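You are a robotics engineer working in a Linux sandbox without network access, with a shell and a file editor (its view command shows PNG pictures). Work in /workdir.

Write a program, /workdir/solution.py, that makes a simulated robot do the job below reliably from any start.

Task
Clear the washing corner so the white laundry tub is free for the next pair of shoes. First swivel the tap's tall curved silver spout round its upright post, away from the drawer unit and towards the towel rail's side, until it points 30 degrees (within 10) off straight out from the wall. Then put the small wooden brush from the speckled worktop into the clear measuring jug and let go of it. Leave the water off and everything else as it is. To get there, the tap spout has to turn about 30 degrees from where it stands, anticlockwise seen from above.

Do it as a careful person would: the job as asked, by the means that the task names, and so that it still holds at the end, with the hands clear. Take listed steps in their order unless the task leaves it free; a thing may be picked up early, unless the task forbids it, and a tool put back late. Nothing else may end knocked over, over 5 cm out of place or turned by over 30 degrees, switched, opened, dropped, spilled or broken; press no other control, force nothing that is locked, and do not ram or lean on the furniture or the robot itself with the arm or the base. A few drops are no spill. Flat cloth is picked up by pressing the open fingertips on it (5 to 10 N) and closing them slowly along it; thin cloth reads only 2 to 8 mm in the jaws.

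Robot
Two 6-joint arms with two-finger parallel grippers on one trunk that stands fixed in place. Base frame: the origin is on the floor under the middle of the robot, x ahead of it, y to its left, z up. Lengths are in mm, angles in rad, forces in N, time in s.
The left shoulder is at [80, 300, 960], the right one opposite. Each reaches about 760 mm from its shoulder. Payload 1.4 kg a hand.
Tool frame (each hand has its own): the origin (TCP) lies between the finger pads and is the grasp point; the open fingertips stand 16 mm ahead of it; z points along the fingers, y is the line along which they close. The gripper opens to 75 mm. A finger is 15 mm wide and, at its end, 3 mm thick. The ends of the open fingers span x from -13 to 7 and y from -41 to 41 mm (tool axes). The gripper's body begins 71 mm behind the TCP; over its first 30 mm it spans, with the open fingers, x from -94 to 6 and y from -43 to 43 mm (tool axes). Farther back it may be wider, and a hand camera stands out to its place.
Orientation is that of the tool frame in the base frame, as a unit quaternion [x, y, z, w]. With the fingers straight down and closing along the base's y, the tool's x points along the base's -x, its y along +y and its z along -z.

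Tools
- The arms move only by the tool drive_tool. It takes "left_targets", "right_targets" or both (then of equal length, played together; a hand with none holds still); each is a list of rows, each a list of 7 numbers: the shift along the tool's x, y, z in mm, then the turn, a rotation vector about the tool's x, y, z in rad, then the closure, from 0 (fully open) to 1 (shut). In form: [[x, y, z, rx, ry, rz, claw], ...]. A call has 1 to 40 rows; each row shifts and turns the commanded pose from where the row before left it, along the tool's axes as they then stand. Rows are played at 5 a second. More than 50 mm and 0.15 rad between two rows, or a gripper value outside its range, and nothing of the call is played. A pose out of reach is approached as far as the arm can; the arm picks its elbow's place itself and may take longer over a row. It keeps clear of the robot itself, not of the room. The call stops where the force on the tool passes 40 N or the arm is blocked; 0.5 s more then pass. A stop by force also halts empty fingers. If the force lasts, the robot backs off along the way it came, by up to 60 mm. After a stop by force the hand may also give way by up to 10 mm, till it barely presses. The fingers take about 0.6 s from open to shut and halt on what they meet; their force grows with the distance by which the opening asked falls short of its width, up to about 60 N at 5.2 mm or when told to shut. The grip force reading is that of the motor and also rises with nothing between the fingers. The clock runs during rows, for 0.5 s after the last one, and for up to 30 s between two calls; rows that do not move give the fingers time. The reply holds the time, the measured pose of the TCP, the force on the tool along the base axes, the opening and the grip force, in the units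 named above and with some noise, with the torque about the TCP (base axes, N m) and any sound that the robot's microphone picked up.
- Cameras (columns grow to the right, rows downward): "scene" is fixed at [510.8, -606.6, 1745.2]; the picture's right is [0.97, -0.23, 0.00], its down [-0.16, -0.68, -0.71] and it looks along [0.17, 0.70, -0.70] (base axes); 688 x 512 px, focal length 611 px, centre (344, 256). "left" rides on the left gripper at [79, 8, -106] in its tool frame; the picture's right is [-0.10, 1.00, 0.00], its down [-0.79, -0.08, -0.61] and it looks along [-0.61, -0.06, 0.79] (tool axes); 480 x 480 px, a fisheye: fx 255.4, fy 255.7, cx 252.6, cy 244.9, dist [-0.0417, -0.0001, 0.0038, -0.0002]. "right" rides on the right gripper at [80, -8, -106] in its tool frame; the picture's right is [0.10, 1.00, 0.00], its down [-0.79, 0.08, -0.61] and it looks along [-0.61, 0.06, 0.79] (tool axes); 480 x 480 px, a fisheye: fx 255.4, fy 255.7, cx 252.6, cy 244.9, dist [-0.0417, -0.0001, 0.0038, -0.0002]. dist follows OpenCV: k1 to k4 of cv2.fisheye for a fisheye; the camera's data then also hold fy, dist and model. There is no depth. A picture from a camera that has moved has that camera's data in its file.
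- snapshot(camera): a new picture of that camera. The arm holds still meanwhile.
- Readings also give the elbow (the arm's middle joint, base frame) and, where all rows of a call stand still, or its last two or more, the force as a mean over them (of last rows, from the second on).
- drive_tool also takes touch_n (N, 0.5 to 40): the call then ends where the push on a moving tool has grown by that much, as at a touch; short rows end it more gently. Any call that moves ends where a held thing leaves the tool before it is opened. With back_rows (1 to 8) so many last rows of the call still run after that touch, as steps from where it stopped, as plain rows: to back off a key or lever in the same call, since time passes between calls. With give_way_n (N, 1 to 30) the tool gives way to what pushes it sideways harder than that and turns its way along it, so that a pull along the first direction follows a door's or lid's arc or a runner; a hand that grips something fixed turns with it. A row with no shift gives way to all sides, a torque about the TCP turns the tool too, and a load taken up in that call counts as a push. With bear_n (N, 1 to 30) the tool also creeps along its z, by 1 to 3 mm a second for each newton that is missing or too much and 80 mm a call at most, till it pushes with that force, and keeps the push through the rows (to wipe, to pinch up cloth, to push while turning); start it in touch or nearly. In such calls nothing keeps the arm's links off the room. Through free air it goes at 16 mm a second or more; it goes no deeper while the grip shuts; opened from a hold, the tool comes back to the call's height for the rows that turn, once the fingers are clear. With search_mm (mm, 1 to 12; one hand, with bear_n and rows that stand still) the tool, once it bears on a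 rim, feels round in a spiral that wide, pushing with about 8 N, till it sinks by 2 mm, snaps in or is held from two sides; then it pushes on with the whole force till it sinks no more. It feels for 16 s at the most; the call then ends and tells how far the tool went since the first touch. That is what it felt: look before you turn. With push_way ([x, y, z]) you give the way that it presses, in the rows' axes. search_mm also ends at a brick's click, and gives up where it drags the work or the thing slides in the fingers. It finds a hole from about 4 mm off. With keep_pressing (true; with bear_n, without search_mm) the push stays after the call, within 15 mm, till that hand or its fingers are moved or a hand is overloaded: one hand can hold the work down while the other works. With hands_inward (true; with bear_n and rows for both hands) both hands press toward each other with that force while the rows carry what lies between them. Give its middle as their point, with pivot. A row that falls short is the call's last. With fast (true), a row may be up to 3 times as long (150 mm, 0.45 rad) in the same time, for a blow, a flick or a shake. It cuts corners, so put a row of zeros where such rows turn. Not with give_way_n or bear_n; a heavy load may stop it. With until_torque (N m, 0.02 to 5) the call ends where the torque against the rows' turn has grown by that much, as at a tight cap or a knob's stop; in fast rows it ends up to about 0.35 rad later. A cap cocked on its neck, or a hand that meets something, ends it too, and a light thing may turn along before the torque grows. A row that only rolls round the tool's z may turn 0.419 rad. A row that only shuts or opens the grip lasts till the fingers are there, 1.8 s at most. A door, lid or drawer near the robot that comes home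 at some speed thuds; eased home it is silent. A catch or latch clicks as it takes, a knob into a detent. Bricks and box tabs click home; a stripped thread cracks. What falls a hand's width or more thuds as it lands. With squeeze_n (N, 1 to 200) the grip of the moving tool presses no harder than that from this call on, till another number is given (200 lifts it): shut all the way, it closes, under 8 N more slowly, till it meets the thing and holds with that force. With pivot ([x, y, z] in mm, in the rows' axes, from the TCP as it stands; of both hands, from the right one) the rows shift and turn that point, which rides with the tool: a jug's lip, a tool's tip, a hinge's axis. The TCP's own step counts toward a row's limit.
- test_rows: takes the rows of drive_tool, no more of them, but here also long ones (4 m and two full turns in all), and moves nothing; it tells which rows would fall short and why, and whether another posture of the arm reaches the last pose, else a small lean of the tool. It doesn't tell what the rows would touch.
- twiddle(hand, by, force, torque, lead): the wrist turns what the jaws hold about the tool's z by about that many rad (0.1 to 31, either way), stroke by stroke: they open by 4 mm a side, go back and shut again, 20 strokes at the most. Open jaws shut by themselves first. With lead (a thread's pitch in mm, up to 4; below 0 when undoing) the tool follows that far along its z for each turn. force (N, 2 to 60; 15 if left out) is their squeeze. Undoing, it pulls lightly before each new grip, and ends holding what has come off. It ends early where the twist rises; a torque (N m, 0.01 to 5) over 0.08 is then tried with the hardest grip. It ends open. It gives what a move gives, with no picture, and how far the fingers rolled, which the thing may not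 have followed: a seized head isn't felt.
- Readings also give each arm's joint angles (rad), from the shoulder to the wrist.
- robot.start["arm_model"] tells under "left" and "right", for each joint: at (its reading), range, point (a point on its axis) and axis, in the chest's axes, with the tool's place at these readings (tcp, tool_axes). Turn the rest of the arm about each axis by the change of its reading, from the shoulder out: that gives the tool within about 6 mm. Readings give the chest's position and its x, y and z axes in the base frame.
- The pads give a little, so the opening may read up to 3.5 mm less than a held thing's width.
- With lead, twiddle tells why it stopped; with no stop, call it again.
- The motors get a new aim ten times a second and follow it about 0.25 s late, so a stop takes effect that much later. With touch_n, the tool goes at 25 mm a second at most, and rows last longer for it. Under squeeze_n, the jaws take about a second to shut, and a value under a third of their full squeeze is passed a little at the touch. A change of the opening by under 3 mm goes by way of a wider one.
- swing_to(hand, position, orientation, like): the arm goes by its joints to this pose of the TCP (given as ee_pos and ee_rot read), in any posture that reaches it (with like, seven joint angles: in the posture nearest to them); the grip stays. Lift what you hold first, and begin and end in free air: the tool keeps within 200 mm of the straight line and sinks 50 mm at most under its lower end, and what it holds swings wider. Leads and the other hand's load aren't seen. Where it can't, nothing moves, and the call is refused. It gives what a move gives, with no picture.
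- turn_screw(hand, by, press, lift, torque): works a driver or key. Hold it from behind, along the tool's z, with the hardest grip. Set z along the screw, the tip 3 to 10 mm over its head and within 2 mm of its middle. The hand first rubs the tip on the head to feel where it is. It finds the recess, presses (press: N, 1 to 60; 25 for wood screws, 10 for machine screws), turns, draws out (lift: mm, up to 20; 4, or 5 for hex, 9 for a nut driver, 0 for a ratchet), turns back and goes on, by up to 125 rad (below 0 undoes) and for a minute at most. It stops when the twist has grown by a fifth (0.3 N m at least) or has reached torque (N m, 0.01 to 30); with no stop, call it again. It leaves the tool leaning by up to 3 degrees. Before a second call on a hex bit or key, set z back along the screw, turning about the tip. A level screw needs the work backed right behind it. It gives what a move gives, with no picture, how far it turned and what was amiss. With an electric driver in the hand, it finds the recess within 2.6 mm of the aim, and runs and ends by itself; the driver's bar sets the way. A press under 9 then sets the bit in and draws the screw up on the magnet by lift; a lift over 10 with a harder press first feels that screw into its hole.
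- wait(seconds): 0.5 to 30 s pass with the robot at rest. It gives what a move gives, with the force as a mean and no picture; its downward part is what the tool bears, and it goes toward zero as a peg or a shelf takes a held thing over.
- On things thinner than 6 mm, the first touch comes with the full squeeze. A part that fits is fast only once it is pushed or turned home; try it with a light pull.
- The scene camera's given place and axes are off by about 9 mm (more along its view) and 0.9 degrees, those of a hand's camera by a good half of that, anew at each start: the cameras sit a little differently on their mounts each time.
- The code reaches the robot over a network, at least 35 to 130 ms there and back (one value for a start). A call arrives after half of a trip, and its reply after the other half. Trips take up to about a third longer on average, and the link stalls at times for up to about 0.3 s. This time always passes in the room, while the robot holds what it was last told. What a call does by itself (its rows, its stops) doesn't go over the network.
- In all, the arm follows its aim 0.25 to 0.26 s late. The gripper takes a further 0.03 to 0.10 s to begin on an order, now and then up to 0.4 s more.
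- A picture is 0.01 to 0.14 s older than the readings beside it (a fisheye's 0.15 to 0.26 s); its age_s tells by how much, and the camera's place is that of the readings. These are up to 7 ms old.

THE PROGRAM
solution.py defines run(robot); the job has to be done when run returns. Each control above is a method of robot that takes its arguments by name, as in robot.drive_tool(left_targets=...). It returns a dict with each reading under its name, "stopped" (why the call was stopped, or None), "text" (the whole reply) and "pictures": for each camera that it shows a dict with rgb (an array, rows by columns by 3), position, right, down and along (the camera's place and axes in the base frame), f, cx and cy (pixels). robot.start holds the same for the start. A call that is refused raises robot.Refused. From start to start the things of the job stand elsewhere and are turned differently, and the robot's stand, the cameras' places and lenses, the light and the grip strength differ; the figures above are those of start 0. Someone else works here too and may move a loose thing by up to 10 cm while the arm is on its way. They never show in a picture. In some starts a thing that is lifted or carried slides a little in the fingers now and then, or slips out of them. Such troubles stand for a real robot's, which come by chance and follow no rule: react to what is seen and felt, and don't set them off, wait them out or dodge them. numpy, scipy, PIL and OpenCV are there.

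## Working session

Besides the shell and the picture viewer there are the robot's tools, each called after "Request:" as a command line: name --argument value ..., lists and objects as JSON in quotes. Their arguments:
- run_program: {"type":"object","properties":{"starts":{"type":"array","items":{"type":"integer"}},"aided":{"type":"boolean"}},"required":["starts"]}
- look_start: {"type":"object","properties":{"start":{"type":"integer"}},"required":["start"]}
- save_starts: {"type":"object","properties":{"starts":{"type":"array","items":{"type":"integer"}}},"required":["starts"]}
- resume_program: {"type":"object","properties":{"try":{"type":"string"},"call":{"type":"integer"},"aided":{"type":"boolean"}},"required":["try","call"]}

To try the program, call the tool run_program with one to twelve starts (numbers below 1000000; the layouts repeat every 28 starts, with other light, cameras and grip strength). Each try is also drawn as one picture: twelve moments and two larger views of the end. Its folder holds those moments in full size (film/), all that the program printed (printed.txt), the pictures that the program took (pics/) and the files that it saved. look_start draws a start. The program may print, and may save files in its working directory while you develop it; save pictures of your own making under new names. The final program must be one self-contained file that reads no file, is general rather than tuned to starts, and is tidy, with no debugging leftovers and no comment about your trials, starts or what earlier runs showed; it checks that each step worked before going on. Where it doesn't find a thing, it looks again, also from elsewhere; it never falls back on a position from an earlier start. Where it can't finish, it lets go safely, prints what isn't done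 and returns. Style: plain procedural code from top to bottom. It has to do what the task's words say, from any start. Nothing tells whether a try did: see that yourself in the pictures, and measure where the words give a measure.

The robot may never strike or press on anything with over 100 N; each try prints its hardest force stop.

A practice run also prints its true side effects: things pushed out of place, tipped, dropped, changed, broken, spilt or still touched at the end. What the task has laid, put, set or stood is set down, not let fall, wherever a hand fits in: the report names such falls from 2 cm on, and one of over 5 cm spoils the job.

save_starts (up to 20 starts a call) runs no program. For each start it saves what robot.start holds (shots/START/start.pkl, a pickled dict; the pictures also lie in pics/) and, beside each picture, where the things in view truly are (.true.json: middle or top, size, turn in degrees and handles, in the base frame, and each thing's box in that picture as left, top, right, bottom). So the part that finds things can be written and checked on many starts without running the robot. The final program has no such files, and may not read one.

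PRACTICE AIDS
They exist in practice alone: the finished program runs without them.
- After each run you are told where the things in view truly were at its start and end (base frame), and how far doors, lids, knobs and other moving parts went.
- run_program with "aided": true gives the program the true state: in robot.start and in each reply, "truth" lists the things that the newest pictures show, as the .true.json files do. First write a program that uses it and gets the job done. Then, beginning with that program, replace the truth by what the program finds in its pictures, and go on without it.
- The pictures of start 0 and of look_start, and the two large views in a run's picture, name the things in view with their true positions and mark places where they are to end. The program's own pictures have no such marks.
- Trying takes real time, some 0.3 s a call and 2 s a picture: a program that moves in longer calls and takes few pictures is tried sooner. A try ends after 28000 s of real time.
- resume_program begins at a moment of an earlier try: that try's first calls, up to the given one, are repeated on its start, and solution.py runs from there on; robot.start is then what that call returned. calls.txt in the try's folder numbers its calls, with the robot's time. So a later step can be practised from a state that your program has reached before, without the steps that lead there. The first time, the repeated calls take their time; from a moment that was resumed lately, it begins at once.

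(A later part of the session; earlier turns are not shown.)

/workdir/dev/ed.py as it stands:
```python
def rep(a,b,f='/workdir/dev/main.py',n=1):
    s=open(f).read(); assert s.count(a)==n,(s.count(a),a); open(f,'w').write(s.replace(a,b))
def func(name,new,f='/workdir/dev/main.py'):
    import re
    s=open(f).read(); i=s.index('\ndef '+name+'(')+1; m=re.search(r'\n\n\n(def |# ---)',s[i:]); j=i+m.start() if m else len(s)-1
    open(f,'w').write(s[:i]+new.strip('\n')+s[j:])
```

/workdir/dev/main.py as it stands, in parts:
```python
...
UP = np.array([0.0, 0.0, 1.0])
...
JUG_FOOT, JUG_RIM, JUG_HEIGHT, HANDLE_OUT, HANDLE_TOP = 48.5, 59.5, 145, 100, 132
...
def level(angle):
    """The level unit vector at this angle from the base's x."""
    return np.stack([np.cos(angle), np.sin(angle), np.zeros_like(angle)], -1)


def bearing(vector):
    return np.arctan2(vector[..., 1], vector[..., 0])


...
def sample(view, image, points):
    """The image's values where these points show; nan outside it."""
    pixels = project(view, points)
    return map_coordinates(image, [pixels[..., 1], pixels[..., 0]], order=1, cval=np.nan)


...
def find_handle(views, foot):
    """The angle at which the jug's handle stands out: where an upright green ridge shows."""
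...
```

```bash
cd /workdir; sed -n 420,760p dev/main.py
```

```text
    """How green and how yellow each pixel is against the picture's own cast, and the smoothed picture."""
    rgb = cv2.GaussianBlur(view['rgb'].astype(np.float32), (0, 0), 1.0) + 3
    red, green, blue = np.log(rgb).transpose(2, 0, 1)
    plain = (rgb.min(2) > 50) & (rgb.max(2) < 252)
    greenness, yellowness = green - red, (red + green) / 2 - blue
    return greenness - np.median(greenness[plain]), yellowness - np.median(yellowness[plain]), rgb, plain


def tint(view):
    """The faint green that the clear jug adds; nan where the picture is dark or coloured."""
    greenness, yellowness, rgb, _ = colours(view)
    spoilt = (rgb.min(2) < 45) | (rgb.max(2) > 256) | (np.abs(yellowness) > 0.12) | (greenness > 0.12)
    smooth = cv2.medianBlur(np.clip(128 + 1000 * greenness, 0, 255).astype(np.uint8), 5)
    return np.where(grown(opened(spoilt, 3), 7) | view['hidden'], np.nan, smooth - 128.0)


# ---------------------------------------------------------------- the spout

def glitter(view):
    """The strong edges, in which chrome is rich and the wall is poor."""
    grey = cv2.GaussianBlur(view['rgb'].astype(np.float32).mean(2), (0, 0), 0.8)
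    wall = cv2.medianBlur(grey.astype(np.uint8), 41) + 20.0
    edges = np.hypot(cv2.Sobel(grey, -1, 1, 0), cv2.Sobel(grey, -1, 0, 1)) / 8 / wall
    return np.where(view['hidden'], np.nan, np.clip((edges - 0.008) / 0.03, 0, 1))


def spout_match(view, edges, spouts, gap):
    """How well spouts (rows of the post's x, y, z and the angle) cover the edges."""
    bend, half = np.linspace(0, np.pi, 16), SPOUT_SPAN / 2
    out = np.r_[np.zeros(9), half - half * np.cos(bend), np.full(5, SPOUT_SPAN)]
    up = np.r_[np.linspace(10, SPOUT_BEND, 10)[:-1], SPOUT_BEND + half * np.sin(bend),
               np.linspace(SPOUT_BEND, SPOUT_MOUTH + 3, 6)[1:]]
    line = spouts[:, None, :3] - out[:, None] * level(spouts[:, 3:]) + up[:, None] * UP
    across = np.cross(np.gradient(line, axis=1), line - view['camera'][:3, 3])
    across /= np.linalg.norm(across, axis=2, keepdims=True) + 1e-9
    score = 0
    for side in (-across, across):
        inside = sample(view, edges, line + side * (SPOUT_TUBE - 0.4 * gap))
        score = score + np.nan_to_num(inside - sample(view, edges, line + side * (SPOUT_TUBE + gap))).mean(1) / 2
    mouth = sample(view, edges, line[:, -1] + 0.4 * gap * UP) - sample(view, edges, line[:, -1] - (gap + 13) * UP)
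    return score + 0.05 * np.nan_to_num(mouth)


def find_spout(views, guesses):
    """The spout that matches best, starting from the best of the guesses; None if none does."""
    edges = [glitter(view) for view in views]

    def best(spouts, gap):
        scores = np.mean([spout_match(view, image, spouts, gap) for view, image in zip(views, edges)], 0)
        return spouts[scores.argmax()], scores.max()

    spout, score = best(guesses, 16)
    nearby = combinations(*[steps(2, 1)] * 4) / [1, 1, 1, SPOUT_SPAN]
    for step, gap in ((8, 10), (8, 10), (4, 7), (4, 7), (2, 5), (2, 5), (1, 4)):
        spout, score = best(spout + step * nearby, gap)
    return spout if score > 0.25 else None


def search_spout(robot, hand):
    """Look for the spout ahead of the arm, from two sides and if need be from two more."""
    x, y, z = hand['points'][1]
    guesses = combinations(x + np.arange(700, 1050, 25), y + steps(240, 15), z + steps(60, 30),
                           np.radians(np.arange(-30, 76, 15)))
    for places in (((520, 120, -15), (520, -150, 15)), ((560, -20, -5), (500, -230, 30))):
        views = look_round(robot, hand, [facing([x + ahead, y + aside, z + 130], heading, 80)
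                                         for ahead, aside, heading in places])
        spout = find_spout(views, guesses)
        if spout is not None:
            return spout, views
    return None, []


def push_pose(hand, spout, angle, side):
    """The tool pose whose left (1) or right (-1) finger touches the nozzle at that angle; 0 straddles it.

    Where the arm is too short to bring the pad there, the wrist turns aside and the fingertip does it.
    """
    nozzle = spout[:3] - SPOUT_SPAN * level(angle) + (SPOUT_MOUTH + 34) * UP
    depth, swing = combinations(np.arange(6, 60), [0, 4, 8, 12]).T
    half_chord = np.sqrt(SPOUT_TUBE ** 2 - np.clip(depth - 12, 0, SPOUT_TUBE) ** 2)
    aside = side * (WIDE / 2 - half_chord - 1)
    heading = outward(hand, nozzle) - aside / np.linalg.norm((nozzle - hand['points'][0])[:2])
    targets = (facing(nozzle, np.degrees(heading) - side * swing, 109)
               @ pose(np.eye(3), np.c_[np.full(len(depth), 3), -aside, -depth]))
    return targets[solve(hand, targets, 0.05)[1].argmax()]


def push_spout(robot, hand, spout, views):
    """Straddle the nozzle and push it round to the goal with one finger."""
    back = pose(np.eye(3), [0, 0, -70])
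    glide(robot, hand, leaned_to_reach(hand, push_pose(hand, spout, spout[3], 0) @ back))
    spout = find_spout(views + [look(robot, hand)], spout[None])
    if spout is None:
        return
    target = push_pose(hand, spout, spout[3], 0)
    side = np.sign(SPOUT_GOAL - spout[3])
    if move(robot, hand, target, 8):
        for share in (0, 0.35, 0.7, 0.9, 1, 1):
            target = push_pose(hand, spout, spout[3] + share * (SPOUT_GOAL - spout[3]), side)
            across = level(outward(hand, target[:3, 3]) + np.pi / 2)
            if not move(robot, hand, shifted(target, np.clip(lag(hand) @ across, -20, 20) * across), 6):
                break
        target = tool_poses(hand, hand['aim'])[0] @ pose(np.eye(3), [0, 20 * side, -15])
        move(robot, hand, target, 4)
    move(robot, hand, target @ back)


def swivel_spout(robot, hand):
    """Turn the spout till the pictures show it at the goal. Tells whether they do."""
    for pushes in range(4):
        spout, views = search_spout(robot, hand)
        if spout is None:
            print('The spout is not to be seen.')
            return False
        miss = abs(np.degrees(spout[3] - SPOUT_GOAL))
        print(f'The spout stands at {np.degrees(spout[3]):.0f} degrees.')
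        if miss < 7.5 or pushes == 3:
            return miss < 9
        push_spout(robot, hand, spout, views)


# ---------------------------------------------------------------- finding the jug

def jug_radius(height):
    return JUG_FOOT + (JUG_RIM - JUG_FOOT) * np.clip(height / JUG_HEIGHT, 0, 1)


def jug_match(view, feet, gaps):
    """How much greener the picture is just inside the outlines of jugs on these feet than outside."""
    way = view['camera'][:3, 3] - feet
    seen_radius = JUG_FOOT + (JUG_RIM - JUG_FOOT) * way[:, 2:] / JUG_HEIGHT
    side = np.arccos(np.clip(seen_radius / np.hypot(way[:, :1], way[:, 1:2]), 0, 1))
    share, one = np.linspace(0.05, 0.95, 12), np.ones(12)
    ways = level(bearing(way)[:, None] + np.concatenate(
        [side * one, -side * one, side * (2 * share - 1), side + 2 * (np.pi - side) * share], 1))
    heights = JUG_HEIGHT * np.r_[share, share, 0 * one, one][:, None]
    outline = feet[:, None] + jug_radius(heights) * ways + heights * UP
    out = ways + 0.7 * np.r_[0 * one, 0 * one, -one, one][:, None] * UP
    rises = [sample(view, view['tint'], outline - gap * out) - sample(view, view['tint'], outline + gap * out)
             for gap in gaps]
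    return np.nan_to_num(np.clip(rises, -25, 25)).mean((0, 2))


def find_jug(views, near, reach):
    """The middle of the jug's foot, within reach of a place on the worktop, and how clearly it shows."""
    foot = near
    for half, step, rise, gaps in ((reach, 8, 0, (6, 12)), (12, 3, 6, (3, 5, 8)), (3, 1, 2, (2, 3, 4, 6))):
        feet = foot + combinations(steps(half, step), steps(half, step), steps(rise, step))
        scores = np.mean([jug_match(view, feet, gaps) for view in views], 0)
        scores -= 0.015 * (feet[:, 2] - near[2]) ** 2
        foot = feet[scores.argmax()]
    return foot, scores.max()


def find_handle(views, foot):
    """The angle at which the jug's handle stands out: where an upright green ridge shows."""
    angles = np.radians(np.arange(0, 360, 4))
    bars = foot + (HANDLE_OUT - 7) * level(angles)[:, None] + np.linspace(40, 120, 9)[:, None] * UP
    votes = 0
    for view in views:
        aside = 16 * level(bearing(bars - view['camera'][:3, 3]) + np.pi / 2)
        middle, one, other = (sample(view, view['tint'], bars + by) for by in (0, aside, -aside))
        votes = votes + np.nan_to_num(np.clip(middle - np.maximum(one, other), -20, 20)).mean(1)
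    return angles[votes.argmax()]


def watch_jug(robot, hand, room, views):
    """Bring the free hand's camera round to the jug's side, and note how the jug and its handle stand."""
    foot = room['jug']
    position = np.array([min(foot[0], 640), room['side'] - 200, foot[2] + 260])
    room['watched'] = look_round(robot, hand, [facing(position, np.degrees(bearing(foot - position)), 45)])[0]
    room['handle'] = find_handle(views + [room['watched']], foot)


def jug_moved(robot, hand, room):
    """Tells whether a broad part of the jug's place looks different now. Each alarm makes it less touchy."""
    views = room['watched'], look(robot, hand)
    locate_view(hand, views[0])
    across = level(bearing(room['jug'] - views[0]['camera'][:3, 3]) + np.pi / 2)
    screen = room['jug'] + steps(70, 2)[:, None, None] * across + np.arange(-40, 150, 2)[:, None] * UP
    before, now = (sample(view, view['tint'], screen) for view in views)
    if (opened(now > before + 10, 5) | opened(now < before - 10, 5)).mean() < room['alarm']:
        return False
    print('The jug may have been moved.')
    room['alarm'] *= 1.5
    return True


# ---------------------------------------------------------------- finding the brush

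def brush_patch(view):
    """The biggest warm-coloured patch of the picture, which also shows through the jug, or None."""
    greenness, yellowness, rgb, _ = colours(view)
    warmth = cv2.blur(np.where(rgb.min(2) > 12, yellowness - greenness, 0), (5, 5))
    warm = opened((warmth > 0.13) & (rgb.max(2) > 45), 5)
    count, labels = cv2.connectedComponents(warm.astype(np.uint8))
    weights = np.bincount(labels[warm], warmth[warm] - 0.1, count)
    return labels == weights.argmax() if weights.max() > 20 else None


def brush_outline(view):
    """Points on the part of the brush's outline that nothing hides, or None."""
    patch = brush_patch(view)
    if patch is None:
        return None
    greenness, yellowness, rgb, plain = colours(view)
    yellow = rgb[..., :2].mean(2)
    excess = yellow - np.median((yellow / rgb[..., 2])[plain]) * rgb[..., 2]
    brown = (yellowness > 0.21) & (greenness < 0.05) & (excess > 0.025 * np.median(rgb[plain]))
    brown = opened(~opened(~brown, 3), 3)
    if (brown & patch).sum() < 100:
        return None
    _, labels = cv2.connectedComponents(brown.astype(np.uint8))
    pixels = np.argwhere(labels == np.bincount(labels[brown & patch]).argmax())[:, ::-1]
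    rim = cv2.polylines(np.zeros(brown.shape, np.uint8), [cv2.convexHull(pixels.astype(np.int32))], True, 1)
    outline = np.argwhere((rim > 0) & ~view['hidden'])[:, ::-1]
    return outline[::len(outline) // 120 * 2 + 1] if len(outline) > 30 else None


def outline_miss(view, outline, brush):
    """How far each point of the outline lies outside the picture of a brush in that pose (pixels)."""
    corners = project(view, place(brush, BRUSH))
    corners = corners[cv2.convexHull(corners.astype(np.float32), returnPoints=False)[:, 0]]
    edges = np.roll(corners, -1, 0) - corners
    normals = edges[:, ::-1] * [1, -1] / np.linalg.norm(edges, axis=1)[:, None]
    return (outline @ normals.T - (corners * normals).sum(1)).max(1) + 0.5


def fit_brush(sights, guess, axes, spread):
    """The brush's pose that fits the (view, outline) pairs best, and what misfit is left.

    It may shift and turn from the guess along and about the axes by about spread (mm, degrees).
    """
    def changed(change):
        change = change * spread
        rotation = turn(axes @ np.radians(change[3:]))
        return pose(rotation @ guess[:3, :3], guess[:3, 3] + axes @ change[:3])

    def misses(change):
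        return np.concatenate([outline_miss(view, outline, changed(change)) for view, outline in sights]
                              + [2 * change])

    fit = least_squares(misses, np.zeros(6), loss='soft_l1', max_nfev=40)
    return changed(fit.x), fit.cost / len(fit.fun)


def find_lying_brush(views, top, doubt):
    """The pose of the brush on a worktop of about that height, whichever side is up, or None."""
    sights = [(view, outline) for view, outline in zip(views, map(brush_outline, views)) if outline is not None]
    if not sights:
        return None
    view, outline = max(sights, key=lambda sight: len(sight[1]))
    ways = rays(view, outline)
    flat = view['camera'][:3, 3] + ways * (top + 16 - view['camera'][2, 3]) / ways[:, 2:]
    yaw = np.degrees(bearing(np.linalg.svd(flat - flat.mean(0))[2][0]))
    fits = [fit_brush(sights, pose(euler('ZX', yaw, roll), flat.mean(0)), np.eye(3), [40, 40, doubt, 1, 1, 40])
            for roll in (0, 90, 180, 270)]
    return fits[np.argmin([misfit for _, misfit in fits] * np.array([0.7, 1, 1, 1]))][0]


def confirm_brush(view, brush):
    """The lying brush's pose refined from close by, or None if it no longer lies there."""
    outline = brush_outline(view)
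    if outline is not None:
        latest, misfit = fit_brush([(view, outline)], brush, np.eye(3), [8, 8, 3, 1, 1, 5])
        if misfit < 1.5 and np.abs(place(latest, BRUSH) - place(brush, BRUSH)).max() < 12:
            return latest
    print('The brush has been moved.')
    return None


def brush_middle(views):
    """Where the lines of sight to the brush meet, or None if fewer than two views show it."""
    planes, eyes = [], []
    for view, patch in zip(views, map(brush_patch, views)):
        if patch is not None:
            way = rays(view, np.array(cv2.minAreaRect(np.argwhere(patch)[:, ::-1].astype(np.int32))[0]))
            weight = 0.05 if (patch & view['hidden']).any() else 1
            planes.append(weight * (np.eye(3) - np.outer(way, way)))
            eyes.append(planes[-1] @ view['camera'][:3, 3])
    return np.linalg.solve(sum(planes), sum(eyes)) if len(eyes) > 1 else None


def check_grip(hand, view):
    """Tells whether the brush is still in the jaws. If it has slid, measures anew how it sits (tool frame)."""
    outline = brush_outline(view)
    if not 20 < opening(hand) < 42 or outline is None:
        print('The brush is not in the jaws.')
        hand['grip'] = None
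        return False
    brush = view['tool'] @ hand['grip']
    if np.percentile(np.abs(outline_miss(view, outline, brush)), 90) > 4.5:
        brush = fit_brush([(view, outline)], brush, view['tool'][:3, :3], [12, 1.5, 6, 3, 8, 3])[0]
        hand['grip'] = np.linalg.inv(view['tool']) @ brush
    return True


# ---------------------------------------------------------------- the worktop

def map_worktop(views, room):
    """Note the worktop's front and side edges, from its speckle, and the dark things that stand on it.

    A thing counts where it covers the worktop, or where two views put it a little above the worktop.
    Where the brush or the hand hides the place, what was seen there before still counts.
    """
    front_view, side_view, inner_view = views
    xs, ys = np.arange(400, 900, 2), np.arange(-200, 560, 2)
    cells = combinations(xs, ys, [room['top']]).reshape(len(xs), len(ys), 3)
    middle = np.abs(ys - front_view['tool'][1, 3]) < 100

    def shade(view, height):
        shades = sample(view, np.log(view['rgb'].mean(2) + 10), cells + height * UP)
        return cv2.GaussianBlur(np.nan_to_num(shades).astype(np.float32), (0, 0), 0.8)

    def speckle(view):
        return np.log(np.abs(cv2.Sobel(shade(view, 0), -1, 1, 1)) + 0.003)

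    def steepest_rise(profile):
        return 12 + np.convolve(profile, np.r_[np.ones(12), -np.ones(12)], 'valid').argmax()

    def dark(view, height):
        patch = brush_patch(view)
        hidden = view['hidden'] | (patch is not None and grown(patch, 15))
        seen = cv2.medianBlur(shade(view, height), 5) < np.median(shade(view, 0)[front:front + 100, middle]) - 0.65
        return np.where(sample(view, hidden.astype(float), cells + height * UP) == 0, seen, room['taken'])

    front = steepest_rise(np.median(speckle(front_view)[:80, middle], 1))
    side = steepest_rise(np.median(speckle(side_view)[front + 15:front + 90, ys < room['jug'][1] + 30], 0))
    taken = opened(dark(front_view, 0) | (dark(front_view, 40) & dark(inner_view, 40)), 3)
    taken[:front + 10] = taken[:, :side + 15] = False
    count, labels = cv2.connectedComponents(grown(taken, 9).astype(np.uint8))
    taken &= np.bincount(labels[taken], minlength=count)[labels] > 120
    room.update({'front': xs[front] + 12, 'side': ys[side] + 5, 'corner': np.array([xs[0], ys[0]]), 'taken': taken,
                 'free': 2 * (distance_transform_edt(~taken) - distance_transform_edt(taken))})


def clearance(room, points, hollow=False):
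    """How far the nearest of the points stays from the jug and the other things on the worktop."""
    x, y, z = np.moveaxis((points - room['jug']) @ turn(room['handle'] * UP), -1, 0)
    beyond = np.hypot(x, y) - jug_radius(z)
    wall = np.hypot(beyond if hollow else np.maximum(beyond, 0), np.maximum(z - JUG_HEIGHT, 0))
```

```bash
cd /workdir; sed -n 760,1060p dev/main.py; cat dev/t64.py; cat dev/build.sh; cat dev/harness.py
```

```text
    wall = np.hypot(beyond if hollow else np.maximum(beyond, 0), np.maximum(z - JUG_HEIGHT, 0))
    handle = np.max([x - HANDLE_OUT, JUG_RIM - x, np.abs(y) - 12, z - HANDLE_TOP], 0)
    cells = np.clip((points[..., :2] - room['corner']) / 2, 0, np.array(room['free'].shape) - 1).astype(int)
    others = np.maximum(room['free'][cells[..., 0], cells[..., 1]], z - 250)
    return np.min([wall, handle, others], 0).min(-1)


def survey(robot, hand, room):
    """Look over the worktop and note where the jug stands. Gives the brush's middle and the views."""
    x, y, z = hand['points'][1]
    for places in (((380, -100, -15), (400, -260, 0), (390, 40, -30)),
                   ((330, -160, 10), (450, -230, -10), (360, -20, -20))):
        views = look_round(robot, hand, [facing([x + ahead, y + aside, z + 160], heading, 30)
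                                         for ahead, aside, heading in places])
        middle = brush_middle(views)
        if middle is None:
            continue
        top = room['top']
        if top is None:
            brush = find_lying_brush(views, middle[2] - 16, 20)
            if brush is None:
                continue
            top = footing(brush)[2]
        foot, score = find_jug(views, np.array([x + 600, y - 130, top]), 250)
        if score > 5 and all(find_jug([view], foot, 0)[1] > 0.5 * score for view in views):
            room.update({'top': (top + foot[2]) / 2, 'jug': foot})
            map_worktop(views, room)
            return middle, views
    return None, []


def travel(robot, hand, room, angles):
    """Go to these joint angles, just high and wide enough to keep the hand and the brush off everything."""
    holding = hand['grip'] is not None
    points = hand_points(opening(hand))
    if holding:
        points = np.concatenate([points, place(hand['grip'], BRUSH)])
    ends = tool_poses(hand, [hand['aim'], angles])
    least, route = np.inf, None
    for rise, slant in combinations(np.arange(0, 250, 25), [0, 0.25]):
        if least <= 2 * rise:
            break
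        lifts = ends[:, 2, 3].max() + rise - ends[:, 2, 3]
        raised = shifted(ends, lifts[:, None] * (UP + slant * level(bearing(ends[:, :3, 3] - room['jug']))))
        stops = [leaned_to_reach(hand, target) if lift > 1 else stop
                 for target, lift, stop in zip(raised, lifts, (hand['aim'], angles))]
        stops = [hand['aim'], *stops, angles]
        swept = hand_at(hand, np.array([hand['aim'], *joint_path(hand, stops, 10)]), points)
        gaps = np.minimum(clearance(room, swept), swept[..., 2].min(1) - room['top'] + 8)
        cost = 2 * rise + (np.maximum(25 - gaps, 0) ** 2).sum()
        if cost < least:
            least, route = cost, stops
    return drive(robot, hand, joint_path(hand, route, 20 if holding else 28))


# ---------------------------------------------------------------- moving the brush

def pinch_turn(yaw, roll, pitch):
    """The tool's turn for a brush that lies along yaw; pitch points the fingers that way (degrees)."""
    return euler('ZXY', yaw, roll, -pitch) @ np.diag([1, -1, -1])


def pinches(ends, alongs, pitches, rolls):
    """Tool poses that pinch a brush lying at the origin along x, and how awkward each of them is."""
    end, along, pitch, roll = combinations(ends, alongs, pitches, rolls).T
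    rotation = pinch_turn(end, roll, pitch)
    frames = pose(rotation, along[:, None] * level(np.radians(end)) - rotation @ FINGERTIPS)
    lowest = place(frames, hand_points(PICK_OPENING))[..., 2].min(1)
    frames = shifted(frames, -lowest[:, None] * UP)
    upper_tip = place(frames, FINGERTIPS + [[0, -17, 0], [0, 17, 0]])[..., 2].max(1)
    return frames, np.abs(roll) + 3 * np.maximum(upper_tip - 10, 0), along, pitch


def end_pinches(pitches, rolls):
    """Pinches near one end, which let the brush hang upright when the hand leans over the jug."""
    frames, cost, _, pitch = pinches([0, 180], [-22], pitches, rolls)
    return frames, cost + 0.7 * np.abs(pitch - 22)


def pinch_costs(hand, room, targets, cost):
    """The costs raised where the hand comes near anything or the arm stretches, and endless out of reach."""
    angles, reached = solve(hand, targets)
    reached &= solve(hand, shifted(targets, 20 * UP), 0.04)[1]
    gap = np.concatenate([clearance(room, hand_at(hand, batch, hand_points(PICK_OPENING)))
                          for batch in np.array_split(angles, len(angles) // 300 + 1)])
    cost = cost + 2 * np.maximum(20 - gap, 0) + 10 * np.maximum(5 - gap, 0) + 25 * np.maximum(0.75 - angles[:, 2], 0)
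    return np.where(reached, cost, np.inf)


def footing(brush):
    """The point of the worktop under the lying brush's middle."""
    return np.r_[brush[:2, 3], place(brush, BRUSH)[:, 2].min()]


def followed(target, brush, latest):
    """The tool pose moved along with the lying brush, from one pose of it to its latest."""
    twist = (bearing(latest[:3, 0]) - bearing(brush[:3, 0]) + np.pi / 2) % np.pi - np.pi / 2
    return pose(turn(twist * UP), footing(latest)) @ shifted(target, -footing(brush))


def plan_pinch(hand, room, brush, patience):
    """The best pinch of the lying brush and whether it is one by the end, or (None, False)."""
    ground = pose(turn(bearing(brush[:3, 0]) * UP), footing(brush))
    frames, cost = end_pinches(np.arange(-10, 31, 4), steps(24, 4))
    cost = pinch_costs(hand, room, ground @ frames, cost)
    if cost.min() < patience:
        return ground @ frames[cost.argmin()], True
    frames, cost, along, pitch = pinches([0, 180], [-22, -5, 10, 24], np.arange(-50, 31, 4), steps(35, 5))
    cost = pinch_costs(hand, room, ground @ frames, cost + 0.3 * np.abs(along - 5) + 0.2 * np.abs(pitch))
    return (ground @ frames[cost.argmin()] if cost.min() < 150 else None), False


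def pick_up(robot, hand, watcher, room, brush, patience):
    """Take the brush, checking from close by where it lies. Tells whether it is held well, near its end."""
    set_opening(robot, hand, PICK_OPENING)
    for _ in range(3):
        planned, by_end = plan_pinch(hand, room, brush, patience)
        if planned is None or not travel(robot, hand, room, leaned_to_reach(hand, shifted(planned, 55 * UP))):
            return False
        latest = find_lying_brush([look(robot, hand)], room['top'], 5)
        if latest is None or jug_moved(robot, watcher, room):
            return False
        target, brush = followed(planned, brush, latest), latest
        if np.abs((target - planned) * [70, 70, 70, 1]).max() < 14:
            break
    else:
        return False
    if not approach(robot, hand, [shifted(target, 22 * UP)]):
        return False
    latest = confirm_brush(look(robot, hand), brush)
    if latest is None:
        return False
    target = followed(target, brush, latest)
    approach(robot, hand, [shifted(target, 8 * UP), target, target])
    set_opening(robot, hand, 0)
    grip = np.linalg.inv(tool_pose(hand)) @ latest
    hand['grip'] = shifted(grip, [0, -grip[1, 3], 0])
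    move(robot, hand, shifted(tool_pose(hand), 30 * UP))
    if not check_grip(hand, look(robot, hand)):
        return False
    return by_end and abs((hand['grip'][:3, 3] - FINGERTIPS) @ hand['grip'][:3, 0]) < 31


def plan_set_down(hand, room):
    """The tool pose that lays the held brush on a free spot where its end is easy to take, or None."""
    grip, here = hand['grip'], tool_pose(hand)[:3, 3]
    spots = combinations(room['front'] + np.arange(40, 120, 12), room['side'] + np.arange(50, 400, 25),
                         [room['top']], [-120, -105, -90, -75, -60])
    spots[:, 3] += np.degrees(outward(hand, spots[:, :3]))
    grounds = pose(turn(np.radians(spots[:, 3:]) * UP), spots[:, :3])
    corners = place(grounds, BRUSH + 17 * UP)
    inside = np.minimum(corners[..., 0] - room['front'], corners[..., 1] - room['side']).min(1)
    free = (inside > 18) & (clearance(room, corners) > 25)
    if not free.any():
        return None
    grounds = grounds[free]
    cost = 0.03 * np.linalg.norm(spots[free, :3] - here, axis=1) + 0.4 * np.maximum(40 - inside[free], 0)

    frames, awkward = end_pinches([12, 22], steps(16, 8))
    retakes = pinch_costs(hand, room, (grounds[:, None] @ frames).reshape(-1, 4, 4), np.tile(awkward, len(grounds)))
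    cost += np.minimum(retakes.reshape(len(grounds), -1).min(1), 100)

    along = grip[:3, 0] * np.sign(grip[0, 0])
    end, roll = combinations([0, 180], steps(16, 8)).T
    rotation = pinch_turn(end, roll, np.degrees(np.arctan2(along[2], along[0])))
    frames = pose(rotation, -rotation @ grip[:3, 3])
    lowest = place(frames, np.concatenate([place(grip, BRUSH), hand_points(PICK_OPENING)]))[..., 2].min(1)
    targets = (grounds[:, None] @ shifted(frames, (2 - lowest[:, None]) * UP)).reshape(-1, 4, 4)
    cost = pinch_costs(hand, room, targets, (cost[:, None] + 0.6 * np.abs(roll)).ravel())
    return targets[cost.argmin()] if np.isfinite(cost.min()) else None


def set_down(robot, hand, room, fallback):
    """Lay the held brush on the worktop: on a handier spot, else with the fallback pose."""
    target = plan_set_down(hand, room)
    if target is None:
        target = fallback
    for _ in range(2):
        if (travel(robot, hand, room, solve(hand, shifted(target, 20 * UP), PLAY_MARGIN)[0][0])
                or opening(hand) < 20):
            break
    if opening(hand) > 20:
        approach(robot, hand, [shifted(target, 8 * UP), target, target])
    set_opening(robot, hand, RELEASE_OPENING)


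def plan_lowering(hand, room):
    """The tool poses over and in the jug that bring the held brush nearest to its floor, or None."""
    foot, brush, fingers = room['jug'], place(hand['grip'], BRUSH), hand_points(RELEASE_OPENING)
    middle = hand['grip'][:3, 3]
    best, plan = 0, None
    for swing in steps(30, 15):
        heading = outward(hand, foot) + np.radians(swing)
        above = facing(foot, np.degrees(heading), np.arange(40, 111, 2))
        above = shifted(above, -above[:, :3, :3] @ middle)
        above = shifted(above, (foot[2] + JUG_HEIGHT + 22 - place(above, brush)[..., 2].min(1))[:, None] * UP)
        upright = np.abs((above @ hand['grip'])[:, 2, 0]) * solve(hand, above)[1]
        if upright.max() < 0.7:
            continue
        above = above[upright.argmax()]
        lean, past, height = combinations(np.arange(40, 109, 4), np.arange(-48, 43, 6),
                                          JUG_HEIGHT + np.arange(-50, 31, 4)).T
        inside = facing(foot + past[:, None] * level(heading) + height[:, None] * UP, np.degrees(heading), lean)
        spare = np.full(len(inside), 12.0)
        for share in np.linspace(1, 0.1, 10):
            frames = between(above, inside, share)
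            spare = np.min([spare, clearance(room, place(frames, brush), True) - 9,
                            2 * (clearance(room, place(frames, fingers), True) - 5)], 0)
            inside, spare = inside[spare > 0], spare[spare > 0]
        if not len(inside):
            continue
        fall = place(inside, brush)[..., 2].min(1) - foot[2]
        merit = (100 - fall + 1.5 * spare - 0.15 * abs(swing)) * (fall > 12) * solve(hand, inside)[1]
        if merit.max() > best:
            best, plan = merit.max(), (above, inside[merit.argmax()])
    return plan


def lower_into_jug(robot, hand, watcher, room):
    """Carry the brush over the jug, lower it in and let go. It stays in the jaws if that cannot be done."""
    for _ in range(5):
        foot = np.r_[room['jug'][:2], room['top']]
        heading = outward(hand, foot)
        short = np.clip(foot[0] - room['front'] - 70, 30, 130)
        lookout = facing(foot - short * level(heading) + (JUG_HEIGHT + 115) * UP, np.degrees(heading), 36)
        travel(robot, hand, room, leaned_to_reach(hand, lookout))
        room['watched'], view = look(robot, watcher), look(robot, hand)
        seen, score = find_jug([view], foot, 130)
        if not check_grip(hand, view) or score < 4:
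            return
        room['jug'] = seen
        if np.linalg.norm(seen - foot) > 25:
            watch_jug(robot, watcher, room, [view])
            continue
        grip, plan = hand['grip'], plan_lowering(hand, room)
        if plan is None:
            return
        above, inside = plan
        arrived = travel(robot, hand, room, solve(hand, above)[0][0])
        if not check_grip(hand, look(robot, hand)):
            return
        if not arrived or hand['grip'] is not grip or jug_moved(robot, watcher, room):
            continue
        if approach(robot, hand, [between(above, inside, share) for share in (0.1, 0.5, 0.85, 1)]):
            set_opening(robot, hand, RELEASE_OPENING)
            robot.wait(seconds=1)
        move(robot, hand, above, 15)
        if hand['grip'] is None:
            return


def put_brush_in_jug(robot, hand, watcher):
    """Work at it till the pictures show the brush in the jug. Tells whether they do."""
    room = {'top': None, 'taken': False, 'alarm': 0.08}
    for attempt in range(9):
        middle, views = survey(robot, hand, room)
        if middle is None:
            print('The brush and the jug are not both to be seen.')
            return False
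        if np.linalg.norm((middle - room['jug'])[:2]) < JUG_FOOT:
            return middle[2] < room['jug'][2] + JUG_HEIGHT
        if attempt == 8 or middle[2] < room['top'] - 60:
            return False
        watch_jug(robot, watcher, room, views)
        brush = find_lying_brush(views, room['top'], 5)
        by_end = brush is not None and pick_up(robot, hand, watcher, room, brush, 28 + 8 * attempt)
        taken_at = shifted(tool_pose(hand), -22 * UP)
        if by_end:
            lower_into_jug(robot, hand, watcher, room)
        if hand['grip'] is not None:
            set_down(robot, hand, room, taken_at)
        if hand['claw'] == 1:
            set_opening(robot, hand, PICK_OPENING)
        here = tool_pose(hand)
        travel(robot, hand, room, leaned_to_reach(hand, shifted(here, (room['top'] + 240 - here[2, 3]) * UP)))


def run(robot):
    left, right = make_hand(robot.start, 'left'), make_hand(robot.start, 'right')
    parked = {}
    for hand in (right, left):
        parked[hand['name']] = leaned_to_reach(hand, shifted(tool_pose(hand), 150 * UP))
        glide(robot, hand, parked[hand['name']])
        calibrate_camera(robot, hand)
    if not swivel_spout(robot, right):
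        print('Not done: the spout is not at its goal, and the brush is not in the jug.')
    elif not put_brush_in_jug(robot, left, right):
        print('Not done: the brush is not in the jug.')
    else:
        print('Done: the spout is turned and the brush is in the jug.')
    for hand in (right, left):
        glide(robot, hand, parked[hand['name']])
from rep import *
D=pickle.load(open('/tmp/hd.pkl','rb')); A=np.arange(0,360,4)
def votes(view,foot,lo,hi,stat,gap=16):
    bars = foot + (HANDLE_OUT - 7) * level(np.radians(A))[:, None] + np.linspace(40, 120, 9)[:, None] * UP
    aside = gap * level(bearing(bars - view['camera'][:3, 3]) + np.pi / 2)
    middle, one, other = (sample(view, view['tint'], bars + by) for by in (0, aside, -aside))
    return stat(np.nan_to_num(np.clip(middle - np.maximum(one, other), lo, hi)),axis=1)
for lo,hi in ((-20,20),(-8,20),(-4,20),(-20,12),(-8,12)):
  for stat in (np.mean,np.median):
    for w in (0,0.35,0.6,1):
        bad=[]
        for k,(out,f,yaw) in D.items():
            vs=[votes(v,f,lo,hi,stat) for v,_ in out]; s=sum(vs[:3])+w*vs[3]; e=(A-yaw+180)%360-180
            if abs(e[s.argmax()])>14: bad.append('%s:%d'%(k[-3:],e[s.argmax()]))
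        if len(bad)<=2 or (lo,hi,stat)==(-20,20,np.mean): print(lo,hi,stat.__name__,w,bad)
print(len(D))
cd /workdir; cat dev/main.py dev/harness.py > solution.py


# ======== dev harness
import pickle, traceback, time, sys
np.set_printoptions(precision=1, suppress=True, linewidth=200)
LOG = []; OUT = []; TRUTH = {}
def say(*a): OUT.append(' '.join(str(x) for x in a))
def _axis(t):
    a = np.radians(t['yaw']); return np.r_[np.array(t['centre'][:2]) - 14.4 * np.array([np.cos(a), np.sin(a)]), t['foot_top_z'][0]]
class _Robot:
    def __init__(s, r): s.r = r; s.start = r.start; s.Refused = r.Refused; LOG.append(('start', {}, r.start)); s.note(r.start)
    def note(s, out):
        for t in out.get('truth', []) or []:
            o = TRUTH.get(t['name']); TRUTH[t['name']] = t
            key = lambda t: (t.get('centre'), t.get('yaw'), t.get('tilt'), t.get('now'))
            if o is None and t['name'] in ('suede brush', 'measuring jug') or o is not None and key(o) != key(t): say('      TRUTH', t['name'], *key(t))
    def __getattr__(s, n):
        def f(**k):
            out = getattr(s.r, n)(**k); LOG.append((n, k, out))
            if n == 'drive_tool':
                h = 'left' if 'left_targets' in k else 'right'
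                say('   #%d' % (len(LOG) - 1), out['time_s'], h[0], len(k[h + '_targets']), np.round(out[h + '_ee_pos']), 'F', np.round(out[h + '_wrist_force']), 'o', out[h + '_opening'], out['stopped'] or '', *[(x, out[x]) for x in out if 'sound' in x or 'heard' in x or 'out of reach' in x])
            else: say('   #%d' % (len(LOG) - 1), n, k)
            s.note(out); return out
        return f
def _wrap(name, show):
    fn = globals()[name]
    def g(*a, **k):
        t0 = time.process_time(); r = fn(*a, **k)
        try: say(name, '%.1fs' % (time.process_time() - t0), show(r, *a))
        except Exception as e: say(name, 'show failed', repr(e))
        return r
    globals()[name] = g
def _T(n): return TRUTH.get(n)
def _fmt(*a): return ' '.join(str(x) for x in a)
def _spout(r, *a):
    t = _T('tap spout')
    return None if r is None else _fmt(r * [1, 1, 1, 57.3], 'err', t and (r - np.r_[t['pivot'], np.radians(t['now'])]) * [1, 1, 1, 57.3])
def _brush(r, *a):
    t = _T('suede brush')
    if r is None: return None
    y = np.degrees(bearing(r[:3, 0]))
    return _fmt(r[:3, 3], '%.0f' % y, 'up %.1f' % r[2, 2], 'err', t and (r[:3, 3] - t['centre'], round((y - t['yaw'] + 90) % 180 - 90, 1)))
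def _jug(r, views, near, reach):
    t = _T('measuring jug'); return _fmt(len(views), reach, r[0], '%.1f' % r[1], 'err', t and r[0] - _axis(t))
def _tool(f): return _fmt(f[:3, 3], 'z', np.round(f[:3, 2] * 100), 'x', np.round(f[:3, 0] * 100))
def _grip(r, hand, view):
    g = hand['grip']; t = _T('suede brush')
    if g is None: return r
    a = g[:3, 0] * np.sign(g[0, 0])
    return _fmt(g[:3, 3], 't %.0f' % np.degrees(np.arctan2(a[2], a[0])), 'world err', t and (view['tool'] @ g)[:3, 3] - t['centre'], 'offs', np.degrees(hand['offsets']))
_wrap('confirm_brush', _brush); _wrap('find_spout', _spout); _wrap('find_lying_brush', _brush); _wrap('find_jug', _jug); _wrap('check_grip', _grip)
_wrap('jug_moved', lambda r, *a: r)
_wrap('mount_shift', lambda r, *a: r); _wrap('brush_middle', lambda r, *a: r)
_wrap('find_handle', lambda r, *a: _fmt('%.0f' % np.degrees(r), _T('measuring jug') and _T('measuring jug')['yaw'] % 360))
_wrap('map_worktop', lambda r, v, room: _fmt(room['front'], room['side'], '%.1f' % room['top']))
_wrap('plan_pinch', lambda r, *a: _fmt(r[0] is not None and _tool(r[0]), r[1]))
_wrap('plan_set_down', lambda r, *a: r is not None and _tool(r))
_wrap('plan_lowering', lambda r, hand, room: r is not None and _fmt(_tool(r[1]), 'from', r[0][2, 3].round(), 'fall', (place(r[1] @ hand['grip'], BRUSH)[:, 2].min() - room['jug'][2] - 4).round()))
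_print = print
def print(*a): say('>>', *a); _print(*a)
_run = run
def run(robot):
    try: _run(_Robot(robot))
    except Exception: say(traceback.format_exc()); _print(traceback.format_exc()[-900:])
    pickle.dump(LOG, open('log.pkl', 'wb')); open('out.txt', 'w').write('\n'.join(OUT) + '\n')
```

```bash
cd /workdir/dev; cp main.py main_v4.py; cat > p14.py <<'EOF'
from ed import *
func('find_handle', '''def find_handle(views, weights, foot):
    """The angle at which the jug's handle stands out: where an upright green ridge shows."""
    angles = np.radians(np.arange(0, 360, 4))
    bars = foot + (HANDLE_OUT - 7) * level(angles)[:, None] + np.linspace(40, 120, 9)[:, None] * UP
    votes = 0
    for view, weight in zip(views, weights):
        aside = 16 * level(bearing(bars - view['camera'][:3, 3]) + np.pi / 2)
        middle, one, other = (sample(view, view['tint'], bars + by) for by in (0, aside, -aside))
        votes = votes + weight * np.nan_to_num(np.clip(middle - np.maximum(one, other), -4, 20)).mean(1)
    return angles[votes.argmax()]
''')
rep("find_handle(views + [room['watched']], foot)", "find_handle([room['watched'], *views], [0.5] + [1] * len(views), foot)")
EOF
python p14.py; diff main_v4.py main.py; cat ed.py; cd ..; cp dev/main.py solution.py; python -c "import ast;ast.parse(open('solution.py').read())"; awk 'length>120' solution.py | wc -l; python -m pyflakes solution.py 2>&1 | head
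```

```text
574c574
< def find_handle(views, foot):
---
> def find_handle(views, weights, foot):
579c579
<     for view in views:
---
>     for view, weight in zip(views, weights):
582c582
<         votes = votes + np.nan_to_num(np.clip(middle - np.maximum(one, other), -20, 20)).mean(1)
---
>         votes = votes + weight * np.nan_to_num(np.clip(middle - np.maximum(one, other), -4, 20)).mean(1)
591c591
<     room['handle'] = find_handle(views + [room['watched']], foot)
---
>     room['handle'] = find_handle([room['watched'], *views], [0.5] + [1] * len(views), foot)
def rep(a,b,f='/workdir/dev/main.py',n=1):
    s=open(f).read(); assert s.count(a)==n,(s.count(a),a); open(f,'w').write(s.replace(a,b))
def func(name,new,f='/workdir/dev/main.py'):
    import re
    s=open(f).read(); i=s.index('\ndef '+name+'(')+1; m=re.search(r'\n\n\n(def |# ---)',s[i:]); j=i+m.start() if m else len(s)-1
    open(f,'w').write(s[:i]+new.strip('\n')+s[j:])
0
python3.13: No module named pyflakes
```

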